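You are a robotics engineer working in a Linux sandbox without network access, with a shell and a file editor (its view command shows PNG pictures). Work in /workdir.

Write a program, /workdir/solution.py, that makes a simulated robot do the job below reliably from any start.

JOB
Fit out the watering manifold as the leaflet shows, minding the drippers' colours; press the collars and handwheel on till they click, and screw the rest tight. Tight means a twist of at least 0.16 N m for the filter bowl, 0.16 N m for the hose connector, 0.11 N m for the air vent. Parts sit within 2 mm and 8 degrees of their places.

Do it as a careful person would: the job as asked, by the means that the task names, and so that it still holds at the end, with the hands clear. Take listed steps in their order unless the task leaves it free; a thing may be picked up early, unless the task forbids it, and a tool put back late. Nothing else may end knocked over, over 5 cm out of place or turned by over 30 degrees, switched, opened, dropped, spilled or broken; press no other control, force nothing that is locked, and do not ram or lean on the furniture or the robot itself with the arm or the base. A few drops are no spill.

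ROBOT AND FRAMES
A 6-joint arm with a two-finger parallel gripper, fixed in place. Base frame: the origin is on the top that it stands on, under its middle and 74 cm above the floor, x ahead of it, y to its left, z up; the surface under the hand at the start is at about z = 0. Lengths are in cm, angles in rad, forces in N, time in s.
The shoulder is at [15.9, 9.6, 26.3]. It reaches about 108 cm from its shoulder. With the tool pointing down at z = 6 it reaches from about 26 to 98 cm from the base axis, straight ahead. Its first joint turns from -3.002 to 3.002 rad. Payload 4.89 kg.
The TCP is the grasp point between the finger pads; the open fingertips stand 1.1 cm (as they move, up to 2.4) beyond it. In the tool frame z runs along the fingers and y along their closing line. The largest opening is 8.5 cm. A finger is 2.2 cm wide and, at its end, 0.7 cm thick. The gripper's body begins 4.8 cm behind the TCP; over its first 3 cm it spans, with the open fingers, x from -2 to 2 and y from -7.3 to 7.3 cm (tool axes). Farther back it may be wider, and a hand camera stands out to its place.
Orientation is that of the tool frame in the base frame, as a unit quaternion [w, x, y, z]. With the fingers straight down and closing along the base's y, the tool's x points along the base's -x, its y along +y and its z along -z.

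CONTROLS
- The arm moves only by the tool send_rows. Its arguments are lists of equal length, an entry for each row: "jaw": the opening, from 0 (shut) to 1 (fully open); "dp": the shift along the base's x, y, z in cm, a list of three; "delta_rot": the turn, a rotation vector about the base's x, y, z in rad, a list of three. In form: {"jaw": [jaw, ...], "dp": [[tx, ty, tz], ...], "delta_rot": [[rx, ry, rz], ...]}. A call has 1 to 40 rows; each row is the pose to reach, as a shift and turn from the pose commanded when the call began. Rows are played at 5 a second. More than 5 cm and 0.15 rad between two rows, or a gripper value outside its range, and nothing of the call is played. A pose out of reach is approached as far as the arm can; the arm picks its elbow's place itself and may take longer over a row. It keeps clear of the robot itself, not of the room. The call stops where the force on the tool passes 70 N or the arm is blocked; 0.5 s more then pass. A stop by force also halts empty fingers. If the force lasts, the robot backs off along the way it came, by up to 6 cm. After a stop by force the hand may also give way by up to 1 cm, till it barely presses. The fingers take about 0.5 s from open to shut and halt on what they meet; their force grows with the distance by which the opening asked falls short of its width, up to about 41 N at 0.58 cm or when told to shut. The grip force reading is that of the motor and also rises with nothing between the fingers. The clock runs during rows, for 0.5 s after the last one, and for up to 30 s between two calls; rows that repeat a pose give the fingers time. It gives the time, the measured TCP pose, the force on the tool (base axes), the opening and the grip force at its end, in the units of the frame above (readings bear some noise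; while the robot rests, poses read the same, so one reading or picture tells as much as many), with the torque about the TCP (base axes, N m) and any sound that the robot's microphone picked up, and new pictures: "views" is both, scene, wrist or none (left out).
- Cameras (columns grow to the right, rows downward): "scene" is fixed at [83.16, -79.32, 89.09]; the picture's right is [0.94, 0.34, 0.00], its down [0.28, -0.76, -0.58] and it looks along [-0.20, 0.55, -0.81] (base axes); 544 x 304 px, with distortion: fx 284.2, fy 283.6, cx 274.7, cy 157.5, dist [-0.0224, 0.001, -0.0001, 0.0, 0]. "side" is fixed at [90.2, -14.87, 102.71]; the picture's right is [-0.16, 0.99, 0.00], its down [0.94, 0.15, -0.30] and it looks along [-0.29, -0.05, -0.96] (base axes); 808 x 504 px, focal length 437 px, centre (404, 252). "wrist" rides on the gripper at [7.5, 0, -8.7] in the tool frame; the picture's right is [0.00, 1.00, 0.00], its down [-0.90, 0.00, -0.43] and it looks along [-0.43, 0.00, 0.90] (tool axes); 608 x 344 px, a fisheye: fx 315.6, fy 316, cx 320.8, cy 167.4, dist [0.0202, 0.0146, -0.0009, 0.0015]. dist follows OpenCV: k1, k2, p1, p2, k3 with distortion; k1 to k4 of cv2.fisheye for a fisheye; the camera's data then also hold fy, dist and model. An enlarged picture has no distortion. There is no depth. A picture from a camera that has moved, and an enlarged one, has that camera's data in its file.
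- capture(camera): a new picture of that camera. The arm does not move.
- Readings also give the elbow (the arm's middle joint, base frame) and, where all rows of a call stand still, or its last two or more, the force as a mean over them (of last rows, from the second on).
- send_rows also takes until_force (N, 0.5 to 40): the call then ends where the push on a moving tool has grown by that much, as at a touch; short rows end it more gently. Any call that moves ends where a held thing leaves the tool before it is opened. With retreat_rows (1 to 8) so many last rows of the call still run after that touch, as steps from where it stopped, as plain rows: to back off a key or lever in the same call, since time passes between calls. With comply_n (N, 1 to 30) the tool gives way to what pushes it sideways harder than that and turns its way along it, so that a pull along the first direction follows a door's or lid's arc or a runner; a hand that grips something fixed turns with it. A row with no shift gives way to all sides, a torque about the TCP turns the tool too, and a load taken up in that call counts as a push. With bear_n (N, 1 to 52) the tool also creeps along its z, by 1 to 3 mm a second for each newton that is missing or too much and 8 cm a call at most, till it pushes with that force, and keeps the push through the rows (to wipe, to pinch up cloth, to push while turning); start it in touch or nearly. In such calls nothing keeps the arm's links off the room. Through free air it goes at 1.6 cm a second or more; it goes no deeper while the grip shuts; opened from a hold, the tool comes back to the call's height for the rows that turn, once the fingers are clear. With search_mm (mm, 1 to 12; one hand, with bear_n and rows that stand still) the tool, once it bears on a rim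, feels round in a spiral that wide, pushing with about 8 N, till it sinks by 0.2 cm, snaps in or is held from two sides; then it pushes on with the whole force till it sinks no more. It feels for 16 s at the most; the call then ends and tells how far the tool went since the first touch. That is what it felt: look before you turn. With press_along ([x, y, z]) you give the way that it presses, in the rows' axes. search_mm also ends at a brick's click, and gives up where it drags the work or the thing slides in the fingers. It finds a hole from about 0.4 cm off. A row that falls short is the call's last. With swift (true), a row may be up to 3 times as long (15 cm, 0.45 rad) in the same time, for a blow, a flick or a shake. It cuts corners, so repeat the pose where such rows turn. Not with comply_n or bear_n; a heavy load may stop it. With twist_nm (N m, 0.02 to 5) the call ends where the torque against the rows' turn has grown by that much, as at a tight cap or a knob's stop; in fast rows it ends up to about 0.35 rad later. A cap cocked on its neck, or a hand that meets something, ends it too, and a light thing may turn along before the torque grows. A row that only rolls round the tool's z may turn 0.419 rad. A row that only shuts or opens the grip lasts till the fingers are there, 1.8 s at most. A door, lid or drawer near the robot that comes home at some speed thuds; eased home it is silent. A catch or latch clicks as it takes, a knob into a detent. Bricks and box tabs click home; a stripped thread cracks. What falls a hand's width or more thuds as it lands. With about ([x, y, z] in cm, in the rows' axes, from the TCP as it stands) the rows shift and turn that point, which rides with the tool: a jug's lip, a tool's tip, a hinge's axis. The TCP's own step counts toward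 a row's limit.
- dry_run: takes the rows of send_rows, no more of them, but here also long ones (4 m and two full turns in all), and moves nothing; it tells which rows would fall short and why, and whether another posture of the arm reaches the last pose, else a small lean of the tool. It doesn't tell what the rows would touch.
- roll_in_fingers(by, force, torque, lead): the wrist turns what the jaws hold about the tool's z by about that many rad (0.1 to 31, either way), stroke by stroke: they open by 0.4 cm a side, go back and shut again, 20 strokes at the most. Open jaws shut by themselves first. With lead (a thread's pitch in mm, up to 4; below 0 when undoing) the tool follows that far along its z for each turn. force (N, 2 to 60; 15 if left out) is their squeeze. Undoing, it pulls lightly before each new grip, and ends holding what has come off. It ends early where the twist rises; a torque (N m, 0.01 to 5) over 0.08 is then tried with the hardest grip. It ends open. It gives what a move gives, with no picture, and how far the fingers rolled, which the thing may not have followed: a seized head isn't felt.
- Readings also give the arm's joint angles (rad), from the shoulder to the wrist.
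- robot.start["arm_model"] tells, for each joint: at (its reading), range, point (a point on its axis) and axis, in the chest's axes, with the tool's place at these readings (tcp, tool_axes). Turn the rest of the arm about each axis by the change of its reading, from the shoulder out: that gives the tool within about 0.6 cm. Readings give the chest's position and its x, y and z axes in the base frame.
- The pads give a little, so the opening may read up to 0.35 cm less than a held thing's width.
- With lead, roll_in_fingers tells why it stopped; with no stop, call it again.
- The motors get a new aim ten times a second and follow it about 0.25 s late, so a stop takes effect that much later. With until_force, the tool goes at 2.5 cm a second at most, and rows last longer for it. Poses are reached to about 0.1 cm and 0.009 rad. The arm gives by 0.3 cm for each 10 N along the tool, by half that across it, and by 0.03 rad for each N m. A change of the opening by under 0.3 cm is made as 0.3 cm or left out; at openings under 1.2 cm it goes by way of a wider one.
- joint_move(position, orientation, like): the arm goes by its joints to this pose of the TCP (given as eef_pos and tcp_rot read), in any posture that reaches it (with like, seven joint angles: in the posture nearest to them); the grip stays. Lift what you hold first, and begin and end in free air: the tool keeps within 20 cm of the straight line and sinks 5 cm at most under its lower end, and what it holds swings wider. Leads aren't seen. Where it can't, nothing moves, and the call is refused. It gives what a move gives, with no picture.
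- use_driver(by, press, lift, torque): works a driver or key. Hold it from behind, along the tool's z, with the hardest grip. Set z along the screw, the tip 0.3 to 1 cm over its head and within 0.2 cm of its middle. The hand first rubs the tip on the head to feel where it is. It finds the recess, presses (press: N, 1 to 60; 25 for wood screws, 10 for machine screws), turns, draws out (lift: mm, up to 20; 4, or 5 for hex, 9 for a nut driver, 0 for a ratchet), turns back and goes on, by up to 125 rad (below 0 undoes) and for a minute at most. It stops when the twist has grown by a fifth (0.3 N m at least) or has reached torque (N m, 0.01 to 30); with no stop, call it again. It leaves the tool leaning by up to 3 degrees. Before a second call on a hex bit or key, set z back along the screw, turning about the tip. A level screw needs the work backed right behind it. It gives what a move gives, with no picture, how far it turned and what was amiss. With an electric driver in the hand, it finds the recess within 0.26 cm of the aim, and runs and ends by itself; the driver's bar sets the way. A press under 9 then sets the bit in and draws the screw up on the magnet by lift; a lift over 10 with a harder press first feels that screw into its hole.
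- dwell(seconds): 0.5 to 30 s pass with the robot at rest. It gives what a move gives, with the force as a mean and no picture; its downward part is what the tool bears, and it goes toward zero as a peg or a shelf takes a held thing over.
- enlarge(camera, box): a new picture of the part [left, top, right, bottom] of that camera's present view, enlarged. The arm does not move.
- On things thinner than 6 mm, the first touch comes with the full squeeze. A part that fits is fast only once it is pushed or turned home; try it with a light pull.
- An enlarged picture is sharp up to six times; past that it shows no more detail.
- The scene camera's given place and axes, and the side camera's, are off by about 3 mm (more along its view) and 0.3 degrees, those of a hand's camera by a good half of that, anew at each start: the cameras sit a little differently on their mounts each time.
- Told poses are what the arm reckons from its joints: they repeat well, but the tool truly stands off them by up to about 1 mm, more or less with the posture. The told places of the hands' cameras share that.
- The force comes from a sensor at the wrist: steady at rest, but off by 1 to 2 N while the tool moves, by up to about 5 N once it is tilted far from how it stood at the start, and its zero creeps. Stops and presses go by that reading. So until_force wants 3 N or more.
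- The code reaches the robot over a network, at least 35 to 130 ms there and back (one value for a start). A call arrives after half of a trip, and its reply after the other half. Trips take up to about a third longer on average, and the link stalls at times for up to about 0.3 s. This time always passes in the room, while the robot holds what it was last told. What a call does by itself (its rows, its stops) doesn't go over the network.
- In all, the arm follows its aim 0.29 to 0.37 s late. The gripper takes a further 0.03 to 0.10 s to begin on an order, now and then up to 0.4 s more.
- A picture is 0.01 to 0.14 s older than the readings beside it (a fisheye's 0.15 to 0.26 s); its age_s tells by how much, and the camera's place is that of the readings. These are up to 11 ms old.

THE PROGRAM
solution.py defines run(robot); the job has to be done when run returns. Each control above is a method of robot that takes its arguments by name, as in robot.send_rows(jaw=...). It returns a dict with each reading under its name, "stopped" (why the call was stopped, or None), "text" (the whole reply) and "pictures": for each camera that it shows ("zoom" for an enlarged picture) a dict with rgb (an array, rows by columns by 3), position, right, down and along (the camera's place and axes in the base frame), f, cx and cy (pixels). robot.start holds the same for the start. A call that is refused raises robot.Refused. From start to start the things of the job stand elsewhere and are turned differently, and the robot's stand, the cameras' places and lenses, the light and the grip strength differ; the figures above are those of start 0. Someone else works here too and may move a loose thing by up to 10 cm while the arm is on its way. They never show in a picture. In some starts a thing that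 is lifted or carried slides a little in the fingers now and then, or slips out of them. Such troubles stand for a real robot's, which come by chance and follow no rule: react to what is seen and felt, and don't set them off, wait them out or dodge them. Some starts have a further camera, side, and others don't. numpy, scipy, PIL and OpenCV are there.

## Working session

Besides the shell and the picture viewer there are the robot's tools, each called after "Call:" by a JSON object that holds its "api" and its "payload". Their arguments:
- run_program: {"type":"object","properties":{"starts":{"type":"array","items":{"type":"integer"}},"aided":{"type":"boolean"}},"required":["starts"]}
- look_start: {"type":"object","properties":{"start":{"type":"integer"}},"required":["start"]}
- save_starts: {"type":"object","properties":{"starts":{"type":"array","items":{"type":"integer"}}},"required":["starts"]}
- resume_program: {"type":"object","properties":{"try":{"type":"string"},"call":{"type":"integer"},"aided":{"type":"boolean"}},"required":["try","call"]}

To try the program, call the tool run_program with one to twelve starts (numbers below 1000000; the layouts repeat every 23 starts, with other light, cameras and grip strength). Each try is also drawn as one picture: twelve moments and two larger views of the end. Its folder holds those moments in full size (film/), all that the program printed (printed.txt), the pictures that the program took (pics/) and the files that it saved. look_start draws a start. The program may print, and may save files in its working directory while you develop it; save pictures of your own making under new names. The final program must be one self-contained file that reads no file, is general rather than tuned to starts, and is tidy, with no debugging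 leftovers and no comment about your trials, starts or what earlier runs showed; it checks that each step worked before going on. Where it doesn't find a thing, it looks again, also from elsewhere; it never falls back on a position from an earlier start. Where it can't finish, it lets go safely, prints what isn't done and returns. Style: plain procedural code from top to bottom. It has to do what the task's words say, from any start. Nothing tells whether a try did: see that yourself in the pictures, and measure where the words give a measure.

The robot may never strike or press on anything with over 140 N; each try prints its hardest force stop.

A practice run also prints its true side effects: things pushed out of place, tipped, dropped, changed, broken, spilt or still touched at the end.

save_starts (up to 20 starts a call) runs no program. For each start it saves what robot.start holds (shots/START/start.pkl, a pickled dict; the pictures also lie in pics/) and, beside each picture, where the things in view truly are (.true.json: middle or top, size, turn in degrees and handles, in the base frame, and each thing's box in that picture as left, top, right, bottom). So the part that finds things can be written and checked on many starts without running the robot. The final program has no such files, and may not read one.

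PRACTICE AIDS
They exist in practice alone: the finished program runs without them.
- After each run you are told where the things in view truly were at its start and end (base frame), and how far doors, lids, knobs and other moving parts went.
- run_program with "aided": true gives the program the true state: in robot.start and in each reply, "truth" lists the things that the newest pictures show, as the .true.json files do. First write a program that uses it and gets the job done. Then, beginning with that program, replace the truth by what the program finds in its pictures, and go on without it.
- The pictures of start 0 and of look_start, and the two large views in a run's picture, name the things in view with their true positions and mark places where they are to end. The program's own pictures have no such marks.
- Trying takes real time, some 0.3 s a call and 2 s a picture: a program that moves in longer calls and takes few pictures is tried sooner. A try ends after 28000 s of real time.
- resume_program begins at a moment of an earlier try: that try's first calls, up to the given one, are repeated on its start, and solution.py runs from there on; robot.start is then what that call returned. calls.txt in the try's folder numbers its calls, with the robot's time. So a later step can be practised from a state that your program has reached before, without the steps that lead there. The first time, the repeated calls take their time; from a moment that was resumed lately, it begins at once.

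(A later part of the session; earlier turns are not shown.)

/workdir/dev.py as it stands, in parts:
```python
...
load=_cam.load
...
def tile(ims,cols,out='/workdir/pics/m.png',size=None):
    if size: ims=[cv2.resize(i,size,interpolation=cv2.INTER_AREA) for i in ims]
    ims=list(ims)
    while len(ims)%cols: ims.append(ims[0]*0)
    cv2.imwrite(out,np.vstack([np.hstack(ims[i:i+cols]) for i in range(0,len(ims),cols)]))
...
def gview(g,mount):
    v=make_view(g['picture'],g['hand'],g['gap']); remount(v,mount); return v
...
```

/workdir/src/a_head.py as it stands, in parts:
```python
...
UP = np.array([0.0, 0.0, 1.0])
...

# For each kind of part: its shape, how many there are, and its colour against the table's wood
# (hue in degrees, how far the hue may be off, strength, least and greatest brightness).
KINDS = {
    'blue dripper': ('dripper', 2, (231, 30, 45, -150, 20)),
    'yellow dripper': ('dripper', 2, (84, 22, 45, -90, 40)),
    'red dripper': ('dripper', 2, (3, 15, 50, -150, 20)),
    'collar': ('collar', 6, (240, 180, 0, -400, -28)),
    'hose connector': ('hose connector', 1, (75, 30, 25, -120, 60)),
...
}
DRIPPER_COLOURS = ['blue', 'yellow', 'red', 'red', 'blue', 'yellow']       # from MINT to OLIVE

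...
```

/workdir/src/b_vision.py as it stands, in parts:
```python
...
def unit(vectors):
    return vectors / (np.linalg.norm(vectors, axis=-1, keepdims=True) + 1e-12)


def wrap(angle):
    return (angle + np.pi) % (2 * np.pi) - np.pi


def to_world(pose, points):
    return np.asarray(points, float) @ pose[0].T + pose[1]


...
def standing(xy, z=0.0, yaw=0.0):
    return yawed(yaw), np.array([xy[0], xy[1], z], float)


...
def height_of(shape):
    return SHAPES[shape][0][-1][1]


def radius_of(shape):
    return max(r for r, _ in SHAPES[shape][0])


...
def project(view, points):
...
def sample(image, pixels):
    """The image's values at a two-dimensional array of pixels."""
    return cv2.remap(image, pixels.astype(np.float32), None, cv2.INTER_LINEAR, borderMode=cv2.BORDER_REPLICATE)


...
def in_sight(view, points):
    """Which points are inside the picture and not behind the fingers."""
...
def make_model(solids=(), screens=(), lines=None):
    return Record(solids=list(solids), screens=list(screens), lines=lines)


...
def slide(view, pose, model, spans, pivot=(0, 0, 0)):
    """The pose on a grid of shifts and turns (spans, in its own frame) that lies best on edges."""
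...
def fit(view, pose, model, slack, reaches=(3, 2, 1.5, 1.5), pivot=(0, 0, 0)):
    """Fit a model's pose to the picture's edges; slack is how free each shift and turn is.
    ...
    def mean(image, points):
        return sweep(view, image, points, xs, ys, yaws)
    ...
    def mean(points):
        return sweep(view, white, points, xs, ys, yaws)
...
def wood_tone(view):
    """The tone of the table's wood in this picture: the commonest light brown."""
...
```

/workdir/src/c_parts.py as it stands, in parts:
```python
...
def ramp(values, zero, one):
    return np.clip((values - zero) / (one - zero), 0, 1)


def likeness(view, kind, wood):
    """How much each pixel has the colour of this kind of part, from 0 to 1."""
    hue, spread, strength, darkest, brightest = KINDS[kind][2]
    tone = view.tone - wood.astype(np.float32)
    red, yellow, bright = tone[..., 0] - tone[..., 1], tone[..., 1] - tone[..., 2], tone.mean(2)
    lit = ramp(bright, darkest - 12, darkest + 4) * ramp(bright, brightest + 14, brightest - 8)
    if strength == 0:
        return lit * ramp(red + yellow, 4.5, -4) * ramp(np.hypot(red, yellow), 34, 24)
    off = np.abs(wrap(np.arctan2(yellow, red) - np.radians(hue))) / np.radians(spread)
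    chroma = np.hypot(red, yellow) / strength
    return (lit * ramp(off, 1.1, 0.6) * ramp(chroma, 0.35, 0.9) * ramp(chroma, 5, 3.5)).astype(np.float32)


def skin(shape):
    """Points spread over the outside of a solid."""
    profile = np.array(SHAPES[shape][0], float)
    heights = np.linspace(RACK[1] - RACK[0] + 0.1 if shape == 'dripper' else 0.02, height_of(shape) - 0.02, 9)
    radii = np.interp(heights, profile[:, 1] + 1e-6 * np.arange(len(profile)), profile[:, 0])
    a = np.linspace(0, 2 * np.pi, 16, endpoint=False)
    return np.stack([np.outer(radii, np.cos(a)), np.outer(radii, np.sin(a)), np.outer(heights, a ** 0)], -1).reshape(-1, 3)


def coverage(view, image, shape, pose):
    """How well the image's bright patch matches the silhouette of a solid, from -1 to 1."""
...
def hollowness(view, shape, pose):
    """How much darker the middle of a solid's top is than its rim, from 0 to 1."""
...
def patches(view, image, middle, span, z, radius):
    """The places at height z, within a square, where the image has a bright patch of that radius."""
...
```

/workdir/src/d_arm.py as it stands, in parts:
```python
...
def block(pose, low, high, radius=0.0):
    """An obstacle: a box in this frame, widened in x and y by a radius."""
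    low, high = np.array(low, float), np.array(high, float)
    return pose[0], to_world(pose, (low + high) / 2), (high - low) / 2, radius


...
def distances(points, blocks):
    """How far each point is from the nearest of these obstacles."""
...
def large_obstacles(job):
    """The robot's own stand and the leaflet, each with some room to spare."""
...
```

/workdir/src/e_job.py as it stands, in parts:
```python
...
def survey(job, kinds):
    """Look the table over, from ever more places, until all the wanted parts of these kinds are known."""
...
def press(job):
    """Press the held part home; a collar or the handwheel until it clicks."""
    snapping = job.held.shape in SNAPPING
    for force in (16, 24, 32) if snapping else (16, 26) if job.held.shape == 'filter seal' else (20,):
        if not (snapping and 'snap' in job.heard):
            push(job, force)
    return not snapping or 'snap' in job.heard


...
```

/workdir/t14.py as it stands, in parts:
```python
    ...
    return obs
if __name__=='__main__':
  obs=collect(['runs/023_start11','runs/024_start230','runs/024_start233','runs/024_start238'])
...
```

Call:
{"api": "run_program", "payload": {"starts": [466,469,233,470,472,473,474,476,477,478], "aided": true}}

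```text
start 466: the program ran to its end; ended at 49 s after 44 calls; force stops 0; side effects: none; picture: runs/027_start466/film.png
truly, at the start (base frame, cm): watering manifold middle [68.4, -30.5, 3.4], turned -17.0 degrees; blue dripper middle [54.4, -0.9, 2.7], turned -44.0 degrees; yellow dripper middle [51.3, 2.0, 2.7], turned -44.0 degrees; red dripper middle [48.3, 4.9, 2.7], turned -44.0 degrees; red dripper middle [51.3, 8.1, 2.7], turned -44.0 degrees; blue dripper middle [57.4, 2.3, 2.7], turned -44.0 degrees; yellow dripper middle [54.4, 5.2, 2.7], turned -44.0 degrees; filter seal middle [80.7, -52.5, 0.4], turned -68.0 degrees; filter screen middle [90.6, -47.3, 2.5], turned -66.0 degrees; locking collar middle [35.9, -2.3, 0.8], turned -37.0 degrees; locking collar middle [54.6, -8.9, 0.8], turned -16.0 degrees; locking collar middle [38.4, -24.3, 0.8], turned -23.0 degrees; locking collar middle [37.8, -10.3, 0.8], turned -44.0 degrees; locking collar middle [43.8, -5.6, 0.8], turned -61.0 degrees; locking collar middle [45.0, -18.0, 0.8], turned -13.0 degrees; filter bowl middle [104.1, -32.2, 3.9], turned -15.0 degrees
truly, at the end (base frame, cm): watering manifold middle [68.4, -30.5, 3.4], turned -17.0 degrees; blue dripper middle [54.4, -0.9, 2.7], turned -44.0 degrees; yellow dripper middle [51.3, 2.0, 2.7], turned -44.0 degrees; red dripper middle [48.3, 4.9, 2.7], turned -44.0 degrees; red dripper middle [51.3, 8.1, 2.7], turned -44.0 degrees; blue dripper middle [57.4, 2.3, 2.7], turned -44.0 degrees; yellow dripper middle [54.4, 5.2, 2.7], turned -44.0 degrees; filter seal middle [80.7, -52.5, 0.4], turned -68.0 degrees; filter screen middle [90.6, -47.3, 2.5], turned -66.0 degrees; locking collar middle [35.9,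 -2.3, 0.8], turned -37.0 degrees; locking collar middle [54.6, -8.9, 0.8], turned -16.0 degrees; locking collar middle [38.4, -24.3, 0.8], turned -23.0 degrees; locking collar middle [37.8, -10.3, 0.8], turned -44.0 degrees; locking collar middle [43.8, -5.6, 0.8], turned -61.0 degrees; locking collar middle [45.0, -18.0, 0.8], turned -13.0 degrees; filter bowl middle [104.1, -32.2, 3.9], turned -15.0 degrees

start 469: the program ran to its end; ended at 39 s after 43 calls; force stops 0; side effects: none; picture: runs/027_start469/film.png
truly, at the start (base frame, cm): watering manifold middle [69.2, -27.3, 3.4], turned -27.0 degrees; blue dripper middle [49.3, -0.3, 2.7], turned -65.0 degrees; yellow dripper middle [47.6, 3.5, 2.7], turned -65.0 degrees; red dripper middle [45.8, 7.3, 2.7], turned -65.0 degrees; red dripper middle [49.8, 9.1, 2.7], turned -65.0 degrees; blue dripper middle [53.3, 1.5, 2.7], turned -65.0 degrees; yellow dripper middle [51.6, 5.3, 2.7], turned -65.0 degrees; filter seal middle [75.9, -49.0, 0.4], turned -67.0 degrees; filter screen middle [84.0, -38.5, 2.5], turned -71.0 degrees; locking collar middle [32.4, -16.9, 0.8], turned -20.0 degrees; locking collar middle [38.2, -13.9, 0.8], turned -74.0 degrees; locking collar middle [46.1, -23.8, 0.8], turned -75.0 degrees; locking collar middle [37.8, -5.4, 0.8], turned -42.0 degrees; locking collar middle [59.0, -7.9, 0.8], turned -58.0 degrees; locking collar middle [46.2, -9.7, 0.8], turned -51.0 degrees; filter bowl middle [101.6, -34.7, 3.9], turned -64.0 degrees
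truly, at the end (base frame, cm): watering manifold middle [69.2, -27.3, 3.4], turned -27.0 degrees; blue dripper middle [49.3, -0.3, 2.7], turned -65.0 degrees; yellow dripper middle [47.6, 3.5, 2.7], turned -65.0 degrees; red dripper middle [45.8, 7.3, 2.7], turned -65.0 degrees; red dripper middle [49.8, 9.1, 2.7], turned -65.0 degrees; blue dripper middle [53.3, 1.5, 2.7], turned -65.0 degrees; yellow dripper middle [51.6, 5.3, 2.7], turned -65.0 degrees; filter seal middle [75.9, -49.0, 0.4], turned -67.0 degrees; filter screen middle [84.0, -38.5, 2.5], turned -71.0 degrees; locking collar middle [32.4, -16.9, 0.8], turned -20.0 degrees; locking collar middle [38.2, -13.9, 0.8], turned -74.0 degrees; locking collar middle [46.1, -23.8, 0.8], turned -75.0 degrees; locking collar middle [37.8, -5.4, 0.8], turned -42.0 degrees; locking collar middle [59.0, -7.9, 0.8], turned -58.0 degrees; locking collar middle [46.2, -9.7, 0.8], turned -51.0 degrees; filter bowl middle [101.6, -34.7, 3.9], turned -64.0 degrees

start 233: the program ran to its end; ended at 42 s after 44 calls; force stops 0; side effects: none; picture: runs/027_start233/film.png
truly, at the start (base frame, cm): watering manifold middle [69.1, -26.9, 3.4], turned -26.0 degrees; blue dripper middle [48.6, 1.1, 2.7], turned -68.0 degrees; yellow dripper middle [47.0, 5.0, 2.7], turned -68.0 degrees; red dripper middle [45.5, 8.9, 2.7], turned -68.0 degrees; red dripper middle [49.6, 10.5, 2.7], turned -68.0 degrees; blue dripper middle [52.7, 2.7, 2.7], turned -68.0 degrees; yellow dripper middle [51.1, 6.6, 2.7], turned -68.0 degrees; filter seal middle [79.4, -46.5, 0.4], turned -32.0 degrees; filter screen middle [87.7, -35.5, 2.5], turned -35.0 degrees; locking collar middle [31.7, -9.1, 0.8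], turned -12.0 degrees; locking collar middle [40.9, -25.4, 0.8], turned -31.0 degrees; locking collar middle [50.3, -17.5, 0.8], turned -29.0 degrees; locking collar middle [38.3, -1.9, 0.8], turned -46.0 degrees; locking collar middle [45.0, -3.5, 0.8], turned -43.0 degrees; locking collar middle [53.6, -7.3, 0.8], turned -66.0 degrees; filter bowl middle [98.9, -33.2, 3.9], turned -50.0 degrees
truly, at the end (base frame, cm): watering manifold middle [69.1, -26.9, 3.4], turned -26.0 degrees; blue dripper middle [48.6, 1.1, 2.7], turned -68.0 degrees; yellow dripper middle [47.0, 5.0, 2.7], turned -68.0 degrees; red dripper middle [45.5, 8.9, 2.7], turned -68.0 degrees; red dripper middle [49.6, 10.5, 2.7], turned -68.0 degrees; blue dripper middle [52.7, 2.7, 2.7], turned -68.0 degrees; yellow dripper middle [51.1, 6.6, 2.7], turned -68.0 degrees; filter seal middle [79.4, -46.5, 0.4], turned -32.0 degrees; filter screen middle [87.7, -35.5, 2.5], turned -35.0 degrees; locking collar middle [31.7, -9.1, 0.8], turned -12.0 degrees; locking collar middle [40.9, -25.4, 0.8], turned -31.0 degrees; locking collar middle [50.3, -17.5, 0.8], turned -29.0 degrees; locking collar middle [38.3, -1.9, 0.8], turned -46.0 degrees; locking collar middle [45.0, -3.5, 0.8], turned -43.0 degrees; locking collar middle [53.6, -7.3, 0.8], turned -66.0 degrees; filter bowl middle [98.9, -33.2, 3.9], turned -50.0 degrees

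start 470: the program ran to its end; ended at 38 s after 45 calls; force stops 0; side effects: none; picture: runs/027_start470/film.png
truly, at the start (base frame, cm): watering manifold middle [33.8, 6.6, 3.4], turned -55.0 degrees; blue dripper middle [18.2, 34.0, 2.7], turned -73.0 degrees; yellow dripper middle [16.9, 38.0, 2.7], turned -73.0 degrees; red dripper middle [15.7, 42.0, 2.7], turned -73.0 degrees; red dripper middle [19.9, 43.3, 2.7], turned -73.0 degrees; blue dripper middle [22.4, 35.3, 2.7], turned -73.0 degrees; yellow dripper middle [21.1, 39.3, 2.7], turned -73.0 degrees; filter seal middle [38.2, -18.3, 0.4], turned -18.0 degrees; filter screen middle [55.1, -2.0, 2.5], turned -49.0 degrees; locking collar middle [-1.7, 28.2, 0.8], turned -29.0 degrees; locking collar middle [0.9, 22.0, 0.8], turned -76.0 degrees; locking collar middle [19.6, 20.0, 0.8], turned -48.0 degrees; locking collar middle [11.7, 47.2, 0.8], turned -63.0 degrees; locking collar middle [11.1, 21.2, 0.8], turned -24.0 degrees; locking collar middle [24.7, 26.1, 0.8], turned -58.0 degrees; filter bowl middle [67.8, -4.0, 3.9], turned -68.0 degrees
truly, at the end (base frame, cm): watering manifold middle [33.8, 6.6, 3.4], turned -55.0 degrees; blue dripper middle [18.2, 34.0, 2.7], turned -73.0 degrees; yellow dripper middle [16.9, 38.0, 2.7], turned -73.0 degrees; red dripper middle [15.7, 42.0, 2.7], turned -73.0 degrees; red dripper middle [19.9, 43.3, 2.7], turned -73.0 degrees; blue dripper middle [22.4, 35.3, 2.7], turned -73.0 degrees; yellow dripper middle [21.1, 39.3, 2.7], turned -73.0 degrees; filter seal middle [38.2, -18.3, 0.4], turned -18.0 degrees; filter screen middle [55.1, -2.0, 2.5], turned -49.0 degrees; locking collar middle [-1.7, 28.2, 0.8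], turned -29.0 degrees; locking collar middle [0.9, 22.0, 0.8], turned -76.0 degrees; locking collar middle [19.6, 20.0, 0.8], turned -48.0 degrees; locking collar middle [11.7, 47.2, 0.8], turned -63.0 degrees; locking collar middle [11.1, 21.2, 0.8], turned -24.0 degrees; locking collar middle [24.7, 26.1, 0.8], turned -58.0 degrees; filter bowl middle [67.8, -4.0, 3.9], turned -68.0 degrees

start 472: the program ran to its end; ended at 42 s after 47 calls; force stops 0; side effects: none; picture: runs/027_start472/film.png
truly, at the start (base frame, cm): watering manifold middle [35.4, 9.2, 3.4], turned -46.0 degrees; blue dripper middle [22.2, 27.3, 2.7], turned -41.0 degrees; yellow dripper middle [19.0, 30.1, 2.7], turned -41.0 degrees; red dripper middle [15.8, 32.9, 2.7], turned -41.0 degrees; red dripper middle [18.7, 36.2, 2.7], turned -41.0 degrees; blue dripper middle [25.0, 30.6, 2.7], turned -41.0 degrees; yellow dripper middle [21.9, 33.4, 2.7], turned -41.0 degrees; filter seal middle [36.8, -11.5, 0.4], turned -69.0 degrees; filter screen middle [59.3, -3.8, 2.5], turned -73.0 degrees; locking collar middle [-1.2, 33.5, 0.8], turned -34.0 degrees; locking collar middle [2.0, 26.2, 0.8], turned -80.0 degrees; locking collar middle [8.3, 19.6, 0.8], turned -20.0 degrees; locking collar middle [5.5, 36.2, 0.8], turned -24.0 degrees; locking collar middle [16.8, 23.0, 0.8], turned -48.0 degrees; locking collar middle [10.9, 15.4, 0.8], turned -48.0 degrees; filter bowl middle [63.0, 3.9, 3.9], turned -60.0 degrees
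truly, at the end (base frame, cm): watering manifold middle [35.4, 9.2, 3.4], turned -46.0 degrees; blue dripper middle [22.2, 27.3, 2.7], turned -41.0 degrees; yellow dripper middle [19.0, 30.1, 2.7], turned -41.0 degrees; red dripper middle [15.8, 32.9, 2.7], turned -41.0 degrees; red dripper middle [18.7, 36.2, 2.7], turned -41.0 degrees; blue dripper middle [25.0, 30.6, 2.7], turned -41.0 degrees; yellow dripper middle [21.9, 33.4, 2.7], turned -41.0 degrees; filter seal middle [36.8, -11.5, 0.4], turned -69.0 degrees; filter screen middle [59.3, -3.8, 2.5], turned -73.0 degrees; locking collar middle [-1.2, 33.5, 0.8], turned -34.0 degrees; locking collar middle [2.0, 26.2, 0.8], turned -80.0 degrees; locking collar middle [8.3, 19.6, 0.8], turned -20.0 degrees; locking collar middle [5.5, 36.2, 0.8], turned -24.0 degrees; locking collar middle [16.8, 23.0, 0.8], turned -48.0 degrees; locking collar middle [10.9, 15.4, 0.8], turned -48.0 degrees; filter bowl middle [63.0, 3.9, 3.9], turned -60.0 degrees

start 473: the program ran to its end; ended at 37 s after 44 calls; force stops 0; side effects: none; picture: runs/027_start473/film.png
truly, at the start (base frame, cm): watering manifold middle [66.5, -30.4, 3.4], turned -32.0 degrees; blue dripper middle [56.7, 1.6, 2.7], turned -18.0 degrees; yellow dripper middle [52.7, 2.9, 2.7], turned -18.0 degrees; red dripper middle [48.7, 4.2, 2.7], turned -18.0 degrees; red dripper middle [50.1, 8.4, 2.7], turned -18.0 degrees; blue dripper middle [58.0, 5.8, 2.7], turned -18.0 degrees; yellow dripper middle [54.0, 7.1, 2.7], turned -18.0 degrees; filter seal middle [85.5, -47.5, 0.4], turned -66.0 degrees; filter screen middle [96.4, -31.1, 2.5], turned -39.0 degrees; locking collar middle [35.6, -2.6, 0.8], turned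 -52.0 degrees; locking collar middle [50.8, -16.5, 0.8], turned -73.0 degrees; locking collar middle [43.7, -30.6, 0.8], turned -26.0 degrees; locking collar middle [37.9, 2.4, 0.8], turned -57.0 degrees; locking collar middle [42.8, -11.9, 0.8], turned -12.0 degrees; locking collar middle [48.0, -6.2, 0.8], turned -27.0 degrees; filter bowl middle [95.8, -42.4, 3.9], turned -41.0 degrees
truly, at the end (base frame, cm): watering manifold middle [66.5, -30.4, 3.4], turned -32.0 degrees; blue dripper middle [56.7, 1.6, 2.7], turned -18.0 degrees; yellow dripper middle [52.7, 2.9, 2.7], turned -18.0 degrees; red dripper middle [48.7, 4.2, 2.7], turned -18.0 degrees; red dripper middle [50.1, 8.4, 2.7], turned -18.0 degrees; blue dripper middle [58.0, 5.8, 2.7], turned -18.0 degrees; yellow dripper middle [54.0, 7.1, 2.7], turned -18.0 degrees; filter seal middle [85.5, -47.5, 0.4], turned -66.0 degrees; filter screen middle [96.4, -31.1, 2.5], turned -39.0 degrees; locking collar middle [35.6, -2.6, 0.8], turned -52.0 degrees; locking collar middle [50.8, -16.5, 0.8], turned -73.0 degrees; locking collar middle [43.7, -30.6, 0.8], turned -26.0 degrees; locking collar middle [37.9, 2.4, 0.8], turned -57.0 degrees; locking collar middle [42.8, -11.9, 0.8], turned -12.0 degrees; locking collar middle [48.0, -6.2, 0.8], turned -27.0 degrees; filter bowl middle [95.8, -42.4, 3.9], turned -41.0 degrees

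start 474: the program ran to its end; ended at 40 s after 47 calls; force stops 0; side effects: none; picture: runs/027_start474/film.png
truly, at the start (base frame, cm): watering manifold middle [71.2, -25.7, 3.4], turned -38.0 degrees; blue dripper middle [50.9, -2.4, 2.7], turned -58.0 degrees; yellow dripper middle [48.6, 1.2, 2.7], turned -58.0 degrees; red dripper middle [46.4, 4.7, 2.7], turned -58.0 degrees; red dripper middle [50.1, 7.1, 2.7], turned -58.0 degrees; blue dripper middle [54.6, 0.0, 2.7], turned -58.0 degrees; yellow dripper middle [52.3, 3.5, 2.7], turned -58.0 degrees; filter seal middle [82.4, -52.2, 0.4], turned -73.0 degrees; filter screen middle [91.8, -27.9, 2.5], turned -39.0 degrees; locking collar middle [28.9, -10.0, 0.8], turned -42.0 degrees; locking collar middle [37.7, -21.2, 0.8], turned -74.0 degrees; locking collar middle [43.5, -30.4, 0.8], turned -6.0 degrees; locking collar middle [37.1, -7.9, 0.8], turned -25.0 degrees; locking collar middle [50.6, -13.0, 0.8], turned -31.0 degrees; locking collar middle [47.0, -22.0, 0.8], turned -37.0 degrees; filter bowl middle [100.6, -35.1, 3.9], turned -17.0 degrees
truly, at the end (base frame, cm): watering manifold middle [71.2, -25.7, 3.4], turned -38.0 degrees; blue dripper middle [50.9, -2.4, 2.7], turned -58.0 degrees; yellow dripper middle [48.6, 1.2, 2.7], turned -58.0 degrees; red dripper middle [46.4, 4.7, 2.7], turned -58.0 degrees; red dripper middle [50.1, 7.1, 2.7], turned -58.0 degrees; blue dripper middle [54.6, 0.0, 2.7], turned -58.0 degrees; yellow dripper middle [52.3, 3.5, 2.7], turned -58.0 degrees; filter seal middle [82.4, -52.2, 0.4], turned -73.0 degrees; filter screen middle [91.8, -27.9, 2.5], turned -39.0 degrees; locking collar middle [28.9, -10.0,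 0.8], turned -42.0 degrees; locking collar middle [37.7, -21.2, 0.8], turned -74.0 degrees; locking collar middle [43.5, -30.4, 0.8], turned -6.0 degrees; locking collar middle [37.1, -7.9, 0.8], turned -25.0 degrees; locking collar middle [50.6, -13.0, 0.8], turned -31.0 degrees; locking collar middle [47.0, -22.0, 0.8], turned -37.0 degrees; filter bowl middle [100.6, -35.1, 3.9], turned -17.0 degrees

start 476: the program ran to its end; ended at 38 s after 45 calls; force stops 0; side effects: none; picture: runs/027_start476/film.png
truly, at the start (base frame, cm): watering manifold middle [72.0, -26.3, 3.4], turned -48.0 degrees; blue dripper middle [52.4, 2.9, 2.7], turned -68.0 degrees; yellow dripper middle [50.8, 6.7, 2.7], turned -68.0 degrees; red dripper middle [49.2, 10.6, 2.7], turned -68.0 degrees; red dripper middle [53.2, 12.3, 2.7], turned -68.0 degrees; blue dripper middle [56.5, 4.5, 2.7], turned -68.0 degrees; yellow dripper middle [54.8, 8.4, 2.7], turned -68.0 degrees; filter seal middle [69.0, -46.0, 0.4], turned -65.0 degrees; filter screen middle [93.2, -40.6, 2.5], turned -13.0 degrees; locking collar middle [32.9, -14.1, 0.8], turned -34.0 degrees; locking collar middle [39.1, -17.4, 0.8], turned -70.0 degrees; locking collar middle [59.6, -12.0, 0.8], turned -48.0 degrees; locking collar middle [36.5, -7.2, 0.8], turned -40.0 degrees; locking collar middle [50.9, -14.6, 0.8], turned -40.0 degrees; locking collar middle [45.5, -16.9, 0.8], turned -36.0 degrees; filter bowl middle [99.8, -44.8, 3.9], turned -15.0 degrees
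truly, at the end (base frame, cm): watering manifold middle [72.0, -26.3, 3.4], turned -48.0 degrees; blue dripper middle [52.4, 2.9, 2.7], turned -68.0 degrees; yellow dripper middle [50.8, 6.7, 2.7], turned -68.0 degrees; red dripper middle [49.2, 10.6, 2.7], turned -68.0 degrees; red dripper middle [53.2, 12.3, 2.7], turned -68.0 degrees; blue dripper middle [56.5, 4.5, 2.7], turned -68.0 degrees; yellow dripper middle [54.8, 8.4, 2.7], turned -68.0 degrees; filter seal middle [69.0, -46.0, 0.4], turned -65.0 degrees; filter screen middle [93.2, -40.6, 2.5], turned -13.0 degrees; locking collar middle [32.9, -14.1, 0.8], turned -34.0 degrees; locking collar middle [39.1, -17.4, 0.8], turned -70.0 degrees; locking collar middle [59.6, -12.0, 0.8], turned -48.0 degrees; locking collar middle [36.5, -7.2, 0.8], turned -40.0 degrees; locking collar middle [50.9, -14.6, 0.8], turned -40.0 degrees; locking collar middle [45.5, -16.9, 0.8], turned -36.0 degrees; filter bowl middle [99.8, -44.8, 3.9], turned -15.0 degrees

start 477: the program ran to its end; ended at 43 s after 45 calls; force stops 0; side effects: none; picture: runs/027_start477/film.png
truly, at the start (base frame, cm): watering manifold middle [69.0, -27.8, 3.4], turned -69.0 degrees; blue dripper middle [53.1, 5.1, 2.7], turned -72.0 degrees; yellow dripper middle [51.8, 9.1, 2.7], turned -72.0 degrees; red dripper middle [50.5, 13.1, 2.7], turned -72.0 degrees; red dripper middle [54.7, 14.4, 2.7], turned -72.0 degrees; blue dripper middle [57.3, 6.4, 2.7], turned -72.0 degrees; yellow dripper middle [56.0, 10.4, 2.7], turned -72.0 degrees; filter seal middle [78.0, -49.2, 0.4], turned -59.0 degrees; filter screen middle [91.8, -46.9, 2.5], turned -79.0 degrees; locking collar middle [35.9, -15.8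, 0.8], turned -66.0 degrees; locking collar middle [50.0, -16.0, 0.8], turned -51.0 degrees; locking collar middle [55.3, -6.3, 0.8], turned -73.0 degrees; locking collar middle [37.4, -6.3, 0.8], turned -23.0 degrees; locking collar middle [33.9, -9.9, 0.8], turned -53.0 degrees; locking collar middle [43.4, -19.4, 0.8], turned -47.0 degrees; filter bowl middle [97.6, -41.2, 3.9], turned -37.0 degrees
truly, at the end (base frame, cm): watering manifold middle [69.0, -27.8, 3.4], turned -69.0 degrees; blue dripper middle [53.1, 5.1, 2.7], turned -72.0 degrees; yellow dripper middle [51.8, 9.1, 2.7], turned -72.0 degrees; red dripper middle [50.5, 13.1, 2.7], turned -72.0 degrees; red dripper middle [54.7, 14.4, 2.7], turned -72.0 degrees; blue dripper middle [57.3, 6.4, 2.7], turned -72.0 degrees; yellow dripper middle [56.0, 10.4, 2.7], turned -72.0 degrees; filter seal middle [78.0, -49.2, 0.4], turned -59.0 degrees; filter screen middle [91.8, -46.9, 2.5], turned -79.0 degrees; locking collar middle [35.9, -15.8, 0.8], turned -66.0 degrees; locking collar middle [50.0, -16.0, 0.8], turned -51.0 degrees; locking collar middle [55.3, -6.3, 0.8], turned -73.0 degrees; locking collar middle [37.4, -6.3, 0.8], turned -23.0 degrees; locking collar middle [33.9, -9.9, 0.8], turned -53.0 degrees; locking collar middle [43.4, -19.4, 0.8], turned -47.0 degrees; filter bowl middle [97.6, -41.2, 3.9], turned -37.0 degrees

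start 478: the program ran to its end; ended at 39 s after 46 calls; force stops 0; side effects: none; picture: runs/027_start478/film.png
truly, at the start (base frame, cm): watering manifold middle [36.8, 5.1, 3.4], turned -50.0 degrees; blue dripper middle [26.1, 41.5, 2.7], turned -42.0 degrees; yellow dripper middle [22.9, 44.3, 2.7], turned -42.0 degrees; red dripper middle [19.8, 47.1, 2.7], turned -42.0 degrees; red dripper middle [22.8, 50.4, 2.7], turned -42.0 degrees; blue dripper middle [29.0, 44.7, 2.7], turned -42.0 degrees; yellow dripper middle [25.9, 47.5, 2.7], turned -42.0 degrees; filter seal middle [35.4, -17.0, 0.4], turned -44.0 degrees; filter screen middle [55.3, 2.8, 2.5], turned -58.0 degrees; locking collar middle [-5.8, 23.8, 0.8], turned -9.0 degrees; locking collar middle [19.6, 28.6, 0.8], turned -61.0 degrees; locking collar middle [11.8, 19.9, 0.8], turned -73.0 degrees; locking collar middle [1.5, 36.7, 0.8], turned -12.0 degrees; locking collar middle [3.2, 26.3, 0.8], turned -15.0 degrees; locking collar middle [20.1, 36.1, 0.8], turned -41.0 degrees; filter bowl middle [63.4, -7.4, 3.9], turned -85.0 degrees
truly, at the end (base frame, cm): watering manifold middle [36.8, 5.1, 3.4], turned -50.0 degrees; blue dripper middle [26.1, 41.5, 2.7], turned -42.0 degrees; yellow dripper middle [22.9, 44.3, 2.7], turned -42.0 degrees; red dripper middle [19.8, 47.1, 2.7], turned -42.0 degrees; red dripper middle [22.8, 50.4, 2.7], turned -42.0 degrees; filter seal middle [35.4, -17.0, 0.4], turned -44.0 degrees; filter screen middle [55.3, 2.8, 2.5], turned -58.0 degrees; locking collar middle [-5.8, 23.8, 0.8], turned -9.0 degrees; locking collar middle [19.6, 28.6, 0.8], turned -61.0 degrees; locking collar middle [11.8, 19.9, 0.8], turned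 -73.0 degrees; locking collar middle [1.5, 36.7, 0.8], turned -12.0 degrees; locking collar middle [3.2, 26.3, 0.8], turned -15.0 degrees; locking collar middle [20.1, 36.1, 0.8], turned -41.0 degrees; filter bowl middle [63.4, -7.4, 3.9], turned -85.0 degrees; hose connector middle [51.1, -10.9, 2.0], turned -36.0 degrees; air vent middle [52.3, -4.2, 1.7], turned -68.0 degrees
```

```bash
cd /workdir && cat > t16.py <<'P'
from dev import *
import dev
def surveys():
    for f in sorted(glob.glob('runs/0[2-9][0-9]_*/survey.pkl')):
        d=pickle.load(open(f,'rb')); job=Record(**d['job']); s=int(f.split('start')[1].split('/')[0])
        T={}
        for g in d['wide']:
            for t in g['truth']: T[t['name'],tuple(t['centre'])]=t
            for z in g['tiles']:
                for t in z['truth'] or []: T[t['name'],tuple(t['centre'])]=t
        truth=[(n.replace('locking ',''),np.array(c[:2])) for n,c in T if 'manif' not in n]
        yield s,job,d['wide'],truth
if __name__=='__main__':
    stats={}
    for s,job,wide,truth in surveys():
        hidden=large_obstacles(job)+[block(job.manifold,(-13.5,-7.4,0),(13.5,7.4,5))]
        print(s,sorted({n for n,_ in truth if n in('air vent','handwheel','hose connector')}),[len(g['tiles']) for g in wide])
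        for g in wide:
            wood=wood_tone(gview(g,job.mount))
            for z in g['tiles']:
                v=gview(z,job.mount)
                for n,xy in truth:
                    shape=KINDS[n][0]; pose=standing(xy,.6*(shape=='dripper'))
                    if not in_sight(v,to_world(pose,skin(shape))).all(): continue
                    if distances(np.linspace(pose[1]+UP,v.pose[1],60),hidden).min()<1: continue
                    m=make_model([(shape,standing((0,0)))])
                    pose,q=fit(v,slide(v,pose,m,(.5,.5,0,0,0,0)),m,(.3,.3,0,0,0,0),(3,2,1.5))
                    px=project(v,to_world(pose,skin(shape)*[.85,.85,.9]+.05*UP))
                    t=sample(v.tone,px[None])[0]-wood
                    c=np.c_[t[:,0]-t[:,1],t[:,1]-t[:,2],t.mean(1)]
                    stats.setdefault(n,[]).append((s,q,coverage(v,likeness(v,n,wood),shape,pose),*np.median(c,0),*np.percentile(c[:,2],[10,90]),wood[0]-wood[1],wood[1]-wood[2],wood.mean()))
    for n,L in stats.items():
        L=np.array(L); print(n,len(L),'(start q cover red yellow bright b10 b90 | wood r y b)')
        for p in (2,50,98): print('   ',np.percentile(L,p,axis=0)[1:].round(2))
        print('    worst',L[np.argsort(L[:,1]+L[:,2])[:2]].round(2).tolist())
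P
python3 t16.py
```

```text
233 [] [2, 5, 5, 5]
466 [] [5, 5, 4, 2]
469 [] [4, 5, 5, 2]
470 [] [4, 4, 5, 5]
472 [] [5, 4, 5, 5]
473 [] [4, 5, 5, 3]
474 [] [5, 5, 5, 5]
476 [] [5, 3, 5, 5]
477 [] [3, 5, 5, 5]
478 ['air vent', 'hose connector'] [4, 5, 5, 5]
filter seal 18 (start q cover red yellow bright b10 b90 | wood r y b)
    [   0.68    0.58   41.05   11.4   -50.26 -132.55  -46.43    2.89    3.95  507.93]
    [  0.76   0.91  47.55  20.52 -29.45 -58.13 -26.74   5.76   7.16 534.82]
    [  0.88   1.    56.6   21.95  -4.08 -17.51  -1.29  12.43  11.41 545.48]
    worst [[472.0, 0.76, 0.52, 41.98, 9.46, -20.46, -106.07, -13.89, 14.74, 12.51, 514.44], [474.0, 0.75, 0.68, 56.33, 19.9, -48.14, -137.26, -18.11, 3.9, 6.39, 532.71]]
filter screen 27 (start q cover red yellow bright b10 b90 | wood r y b)
    [   0.67   -0.47  -18.85  -18.68  -45.03 -111.49    0.65    2.7     4.23  504.58]
    [  0.77   0.52  -4.42  -7.5  -31.98 -75.03  15.66   5.38   8.11 536.94]
    [  0.87   0.73  -0.79  -4.99   6.23 -21.33  52.16  14.74  12.51 547.44]
    worst [[472.0, 0.73, -0.48, -18.79, -18.5, -10.93, -35.08, 44.4, 14.74, 12.51, 514.44], [472.0, 0.72, -0.46, -18.92, -18.88, -13.44, -40.47, 41.35, 14.74, 12.51, 514.44]]
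filter bowl 17 (start q cover red yellow bright b10 b90 | wood r y b)
    [  0.51   0.32 -27.25 -21.93 -29.24 -90.68   0.94   2.62   4.12 517.78]
    [  0.59   0.9  -16.15 -15.1  -20.13 -45.54   9.25   4.3    8.63 537.69]
    [  0.69   0.93 -12.62 -13.07  18.15 -18.61  32.25  12.42  11.47 547.4 ]
    worst [[472.0, 0.69, 0.05, -30.86, -24.38, 24.95, -16.42, 35.82, 14.74, 12.51, 514.44], [474.0, 0.51, 0.89, -19.28, -16.72, -18.35, -61.16, 6.91, 3.81, 6.36, 537.11]]
collar 122 (start q cover red yellow bright b10 b90 | wood r y b)
    [   0.53    0.3   -19.61  -24.09 -155.07 -187.57  -94.97    2.13    3.53  502.82]
    [   0.7     0.82   -4.62   -8.95  -68.44 -146.47  -61.44    5.64    8.24  532.81]
    [  0.8    1.     0.68  -4.43 -34.14 -47.43 -29.75  14.17  13.01 544.75]
    worst [[472.0, 0.55, 0.23, -17.61, -22.09, -77.37, -137.92, -65.38, 13.38, 13.01, 502.82], [466.0, 0.61, 0.28, -12.59, -18.6, -51.06, -86.71, -45.11, 8.48, 10.21, 520.01]]
blue dripper 58 (start q cover red yellow bright b10 b90 | wood r y b)
    [   0.56    0.99  -59.78  -74.17  -84.75 -120.7   -62.32    2.13    3.76  502.82]
    [  0.69   1.   -45.79 -59.4  -61.61 -87.32 -38.01   6.45   8.57 532.81]
    [  0.73   1.   -39.01 -54.42 -42.61 -69.12 -14.14  14.74  13.01 548.05]
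    worst [[478.0, 0.51, 1.0, -44.39, -60.83, -64.38, -80.26, -30.22, 3.69, 8.08, 524.51], [478.0, 0.56, 1.0, -45.33, -62.56, -66.81, -87.57, -41.08, 3.69, 8.08, 524.51]]
yellow dripper 51 (start q cover red yellow bright b10 b90 | wood r y b)
    [  0.59   0.85  -1.56  60.54 -44.38 -73.16 -22.11   2.13   3.76 502.82]
    [  0.71   1.     7.79  72.33 -28.61 -49.29 -10.41   5.92   8.41 532.71]
    [  0.76   1.    13.68  77.    -4.3  -27.3   15.65  14.74  13.01 548.58]
    worst [[472.0, 0.68, 0.85, -1.56, 64.05, -7.87, -30.59, 15.65, 13.38, 13.01, 502.82], [472.0, 0.69, 0.85, -1.95, 63.24, -1.57, -27.3, 20.78, 13.38, 13.01, 502.82]]
red dripper 58 (start q cover red yellow bright b10 b90 | wood r y b)
    [   0.56    0.53   76.57  -10.89  -96.   -120.65  -72.84    2.15    3.57  502.82]
    [  0.68   1.    95.08   3.32 -79.76 -98.35 -48.77   6.45   8.57 532.71]
    [  0.72   1.   101.4    6.23 -48.47 -64.53  -3.75  14.74  13.01 548.05]
    worst [[472.0, 0.72, 0.52, 76.77, -11.04, -48.75, -66.36, -1.84, 13.38, 13.01, 502.82], [472.0, 0.72, 0.52, 76.33, -11.07, -47.86, -61.03, 2.25, 13.38, 13.01, 502.82]]
hose connector 3 (start q cover red yellow bright b10 b90 | wood r y b)
    [   0.77    0.99   19.46   59.99  -83.14 -103.54  -26.      2.85    7.11  525.13]
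    [   0.77    1.     20.91   60.31  -66.06 -101.11  -22.49    2.85    7.11  531.15]
    [   0.81    1.     25.95   64.6   -63.6  -100.53  -21.59    2.96    7.2   531.15]
    worst [[478.0, 0.77, 0.99, 26.16, 64.78, -83.86, -101.11, -21.55, 2.97, 7.2, 524.88], [478.0, 0.77, 1.0, 19.4, 60.31, -63.5, -100.5, -22.49, 2.85, 7.11, 531.15]]
air vent 3 (start q cover red yellow bright b10 b90 | wood r y b)
    [  0.66   0.84  -5.3   -7.67   4.47 -22.6   18.7    2.86   7.12 524.88]
    [  0.68   0.85  -5.26  -7.54   8.62 -21.5   21.47   2.97   7.2  524.88]
    [  0.72   0.91  -5.08  -7.53  14.95 -13.74  28.21   2.97   7.2  530.9 ]
    worst [[478.0, 0.66, 0.84, -5.3, -7.68, 8.62, -22.65, 21.47, 2.97, 7.2, 524.88], [478.0, 0.73, 0.85, -5.08, -7.53, 4.29, -21.5, 18.58, 2.85, 7.11, 531.15]]
```

```bash
cd /workdir && python3 - <<'P'
import re
s=open('src/a_head.py').read()
a=s.index("# For each kind of part: its shape"); b=s.index("DRIPPER_COLOURS =")
s=s[:a]+'''# For each kind of part: its shape, how many there are, and its colour against the table's wood: the
# hue in degrees (None for grey), how far that may be off, its strength, least and greatest brightness.
KINDS = {
    'blue dripper': ('dripper', 2, (231, 30, 50, -170, 30)),
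    'yellow dripper': ('dripper', 2, (84, 25, 45, -120, 50)),
    'red dripper': ('dripper', 2, (0, 20, 55, -170, 30)),
    'collar': ('collar', 6, (None, 0, 0, -400, -8)),
    'hose connector': ('hose connector', 1, (72, 30, 30, -140, 60)),
    'air vent': ('air vent', 1, (None, 0, 0, -45, 120)),
    'handwheel': ('handwheel', 1, (153, 35, 22, -140, 60)),
    'filter seal': ('filter seal', 1, (21, 19, 28, -130, 40)),
    'filter screen': ('filter screen', 1, (None, 0, 0, -90, 120)),
    'filter bowl': ('filter bowl', 1, (224, 35, 15, -70, 90)),
}
'''+s[b:]
open('src/a_head.py','w').write(s)
s=open('src/c_parts.py').read()
a=s.index("def likeness"); b=s.index("def skin")
s=s[:a]+'''def likeness(view, kind):
    """How much each pixel has the colour of this kind of part, from 0 to 1."""
    hue, spread, strength, darkest, brightest = KINDS[kind][2]
    tone = view.tone - view.wood
    red, yellow, bright = tone[..., 0] - tone[..., 1], tone[..., 1] - tone[..., 2], tone.mean(2)
    lit = ramp(bright, darkest - 20, darkest + 5) * ramp(bright, brightest + 10, brightest - 20)
    chroma, warmth = np.hypot(red, yellow), view.wood[0] - view.wood[2]
    if hue is None:
        colour = ramp(-(red + yellow), 0.2 * warmth, 0.9 * warmth + 2) * ramp(chroma - warmth, 30, 15)
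    else:
        off = np.abs(wrap(np.arctan2(yellow, red) - np.radians(hue))) / np.radians(spread)
        colour = ramp(off, 1.1, 0.6) * ramp(chroma / strength, 0.35, 0.9) * ramp(chroma / strength, 5, 3.5)
    return (lit * colour).astype(np.float32)


'''+s[b:]
open('src/c_parts.py','w').write(s)
P
cat > t17.py <<'P'
from t16 import *
def spot2(view, kind, middle, span, hidden):
    shape = KINDS[kind][0]
    image, height = likeness(view, kind), height_of(shape)
    floor = middle[2]
    places = patches(view, image, middle, span, floor + 0.6 * height, radius_of(shape))
    places = places[distances(np.linspace(places, np.tile(view.pose[1], (len(places), 1)), 60), hidden).min(0) > 0]
    found, model = [], make_model([(shape, standing((0, 0)))])
    for place in places[:20]:
        if coverage(view, image, shape, standing(place, floor)) < 0.05:
            continue
        away = 0.05 * height * unit((place - view.pose[1]) * [1, 1, 0])
        pose = max((standing(place + k * away, floor) for k in range(-4, 3)), key=lambda p: coverage(view, image, shape, p))
        pose = slide(view, pose, model, (0.6, 0.6, 0, 0, 0, 0))
        pose, q = fit(view, pose, model, (0.3, 0.3, 0, 0, 0, 0), (3, 2, 1.5))
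        found.append((kind,pose[1],q,coverage(view, image, shape, pose),hollowness(view,shape,pose)))
    return found
if __name__=='__main__':
    out=[]
    t0=time.time()
    for s,job,wide,truth in surveys():
        hidden=large_obstacles(job)+[block(job.manifold,(-13.5,-7.4,0),(13.5,7.4,5))]
        W=[];Z=[]
        for i,g in enumerate(wide):
            w=gview(g,job.mount); w.wood=wood_tone(w).astype(np.float32)
            for kind in KINDS: W+=[f+(i,) for f in spot2(w,kind,np.r_[g['point'][:2],.6*('drip' in kind)],36,hidden)]
            for k,z in enumerate(g['tiles']):
                v=gview(z,job.mount); v.wood=w.wood
                for kind in KINDS: Z+=[f+((i,k),) for f in spot2(v,kind,np.r_[z['point'][:2],.6*('drip' in kind)],14,hidden)]
        out.append((s,truth,W,Z))
    pickle.dump(out,open('/tmp/det.pkl','wb')); print(time.time()-t0)
P
python3 t17.py; cat > t18.py <<'P'
from dev import *
out=pickle.load(open('/tmp/det.pkl','rb'))
G={};B={};GW={};BW={}
for s,truth,W,Z in out:
    truth=list(truth)
    for k in ('air vent','handwheel','hose connector'):
        if not any(n==k for n,_ in truth):
            c=[z for z in Z if z[0]==k and all(np.hypot(*(z[1][:2]-xy))>2 for _,xy in truth)]
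            b=max(c,key=lambda z:z[2]+.4*z[3]); truth.append((k,b[1][:2]))
    for src,good,bad in ((Z,G,B),(W,GW,BW)):
        for n,xy in truth:
            c=[z for z in src if z[0]==n and np.hypot(*(z[1][:2]-xy))<.9]
            b=max(c,key=lambda z:z[2]+.4*z[3]) if c else (0,0,0,0,0)
            good.setdefault(n,[]).append((b[2],b[3],b[4],s))
        for z in src:
            d=[(np.hypot(*(z[1][:2]-xy)),n) for n,xy in truth]; dd,n=min(d)
            if not(dd<.9 and n==z[0]): bad.setdefault(z[0],[]).append((z[2],z[3],z[4],s,dd<2.5))
for name,good,bad in (('tile',G,B),('wide',GW,BW)):
    print(name)
    for n in good:
        g=np.array(good[n],float); g=g[np.argsort(g[:,0]+.4*g[:,1])]
        b=np.array(bad.get(n,[(0,0,0,0,0)]),float); b=b[np.argsort(-b[:,0]-.4*b[:,1])]
        f=lambda r:'(%.2f %.2f %d)'%(r[0],r[1],r[3])
        print(' ',n.ljust(15),'good',*map(f,g[:3]),'| bad',len(b),*map(f,b[b[:,4]==0][:3]),'| on part',*map(f,b[b[:,4]==1][:2]))
P
python3 t18.py
```

```text
117.67767429351807
tile
  blue dripper    good (0.59 1.00 466) (0.64 1.00 478) (0.65 1.00 466) | bad 80 (0.15 0.27 474) (0.19 0.14 472) (0.15 0.20 472) | on part (0.34 0.16 472) (0.27 0.21 472)
  yellow dripper  good (0.64 0.98 466) (0.67 0.96 472) (0.68 0.99 466) | bad 27 | on part (0.35 0.36 476) (0.24 0.49 472)
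  red dripper     good (0.60 1.00 466) (0.65 0.94 472) (0.63 1.00 478) | bad 31 (0.22 0.34 469) (0.19 0.28 466) (0.15 0.32 473) | on part (0.21 0.08 474) (0.18 0.11 473)
  filter seal     good (0.00 0.00 476) (0.70 0.99 466) (0.72 0.97 478) | bad 105 (0.26 0.26 477) (0.22 0.33 474) (0.22 0.25 474) | on part (0.16 0.41 470) (0.17 0.32 478)
  filter screen   good (0.32 0.73 466) (0.77 0.23 477) (0.80 0.56 476) | bad 466 (0.28 0.53 474) (0.22 0.55 469) (0.22 0.55 469) | on part (0.29 1.00 474) (0.35 0.72 472)
  collar          good (0.00 0.00 476) (0.00 0.00 476) (0.00 0.00 476) | bad 267 (0.28 0.41 476) (0.37 0.16 233) (0.25 0.42 474) | on part (0.27 0.58 466) (0.27 0.52 478)
  filter bowl     good (0.00 0.00 466) (0.58 0.89 472) (0.55 0.96 474) | bad 94 (0.22 0.33 470) (0.15 0.49 466) (0.21 0.29 474) | on part (0.23 0.92 474) (0.18 0.79 466)
  air vent        good (0.52 0.72 476) (0.67 0.50 477) (0.66 0.64 473) | bad 321 (0.29 0.51 470) (0.22 0.63 474) (0.20 0.60 469) | on part (0.33 0.39 470) (0.24 0.58 473)
  handwheel       good (0.19 0.49 469) (0.79 0.92 474) (0.78 1.00 476) | bad 54 (0.18 0.76 478) (0.23 0.57 477) (0.20 0.57 474) | on part
  hose connector  good (0.26 0.92 474) (0.71 0.96 466) (0.80 1.00 472) | bad 126 (0.26 0.44 476) (0.19 0.55 470) (0.18 0.50 470) | on part (0.29 0.63 466) (0.29 0.58 470)
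wide
  blue dripper    good (0.39 0.88 473) (0.39 0.95 474) (0.40 0.97 466) | bad 52 (0.40 0.28 472) (0.35 0.29 472) (0.34 0.05 476) | on part (0.40 0.28 472) (0.35 0.31 472)
  yellow dripper  good (0.56 0.66 473) (0.54 0.74 466) (0.53 0.80 466) | bad 21 (0.23 0.17 470) (0.23 0.15 470) (0.22 -0.04 470) | on part (0.50 0.46 472) (0.46 0.56 470)
  red dripper     good (0.36 0.93 474) (0.38 0.92 472) (0.42 0.91 472) | bad 5 (0.37 0.55 233) (0.39 0.48 469) (0.29 0.29 477) | on part (0.26 0.02 472)
  filter seal     good (0.00 0.00 469) (0.00 0.00 476) (0.55 0.94 466) | bad 88 (0.28 0.50 477) (0.28 0.45 469) (0.31 0.34 477) | on part (0.41 0.31 477) (0.38 0.33 473)
  filter screen   good (0.37 0.52 477) (0.36 0.66 466) (0.56 0.52 472) | bad 583 (0.40 0.52 478) (0.34 0.47 474) (0.43 0.22 472) | on part (0.54 0.83 233) (0.45 0.91 474)
  collar          good (0.00 0.00 476) (0.00 0.00 476) (0.00 0.00 477) | bad 395 (0.49 0.31 474) (0.36 0.56 472) (0.39 0.43 469) | on part (0.39 0.47 474) (0.32 0.60 466)
  filter bowl     good (0.40 0.67 466) (0.59 0.81 472) (0.61 0.84 474) | bad 199 (0.29 0.25 474) (0.29 0.23 470) (0.26 0.29 474) | on part (0.42 0.67 470) (0.18 0.18 466)
  air vent        good (0.40 0.82 476) (0.52 0.67 472) (0.53 0.68 473) | bad 589 (0.28 0.62 470) (0.38 0.36 478) (0.52 -0.02 233) | on part (0.38 0.79 473) (0.43 0.54 233)
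  handwheel       good (0.00 0.00 474) (0.28 0.57 469) (0.62 0.98 472) | bad 73 (0.41 0.62 478) (0.31 0.75 478) (0.32 0.58 473) | on part
  hose connector  good (0.00 0.00 474) (0.57 0.73 466) (0.64 0.72 469) | bad 107 (0.41 0.30 473) (0.36 0.38 473) (0.37 0.32 233) | on part (0.46 0.68 466) (0.54 0.42 474)
```

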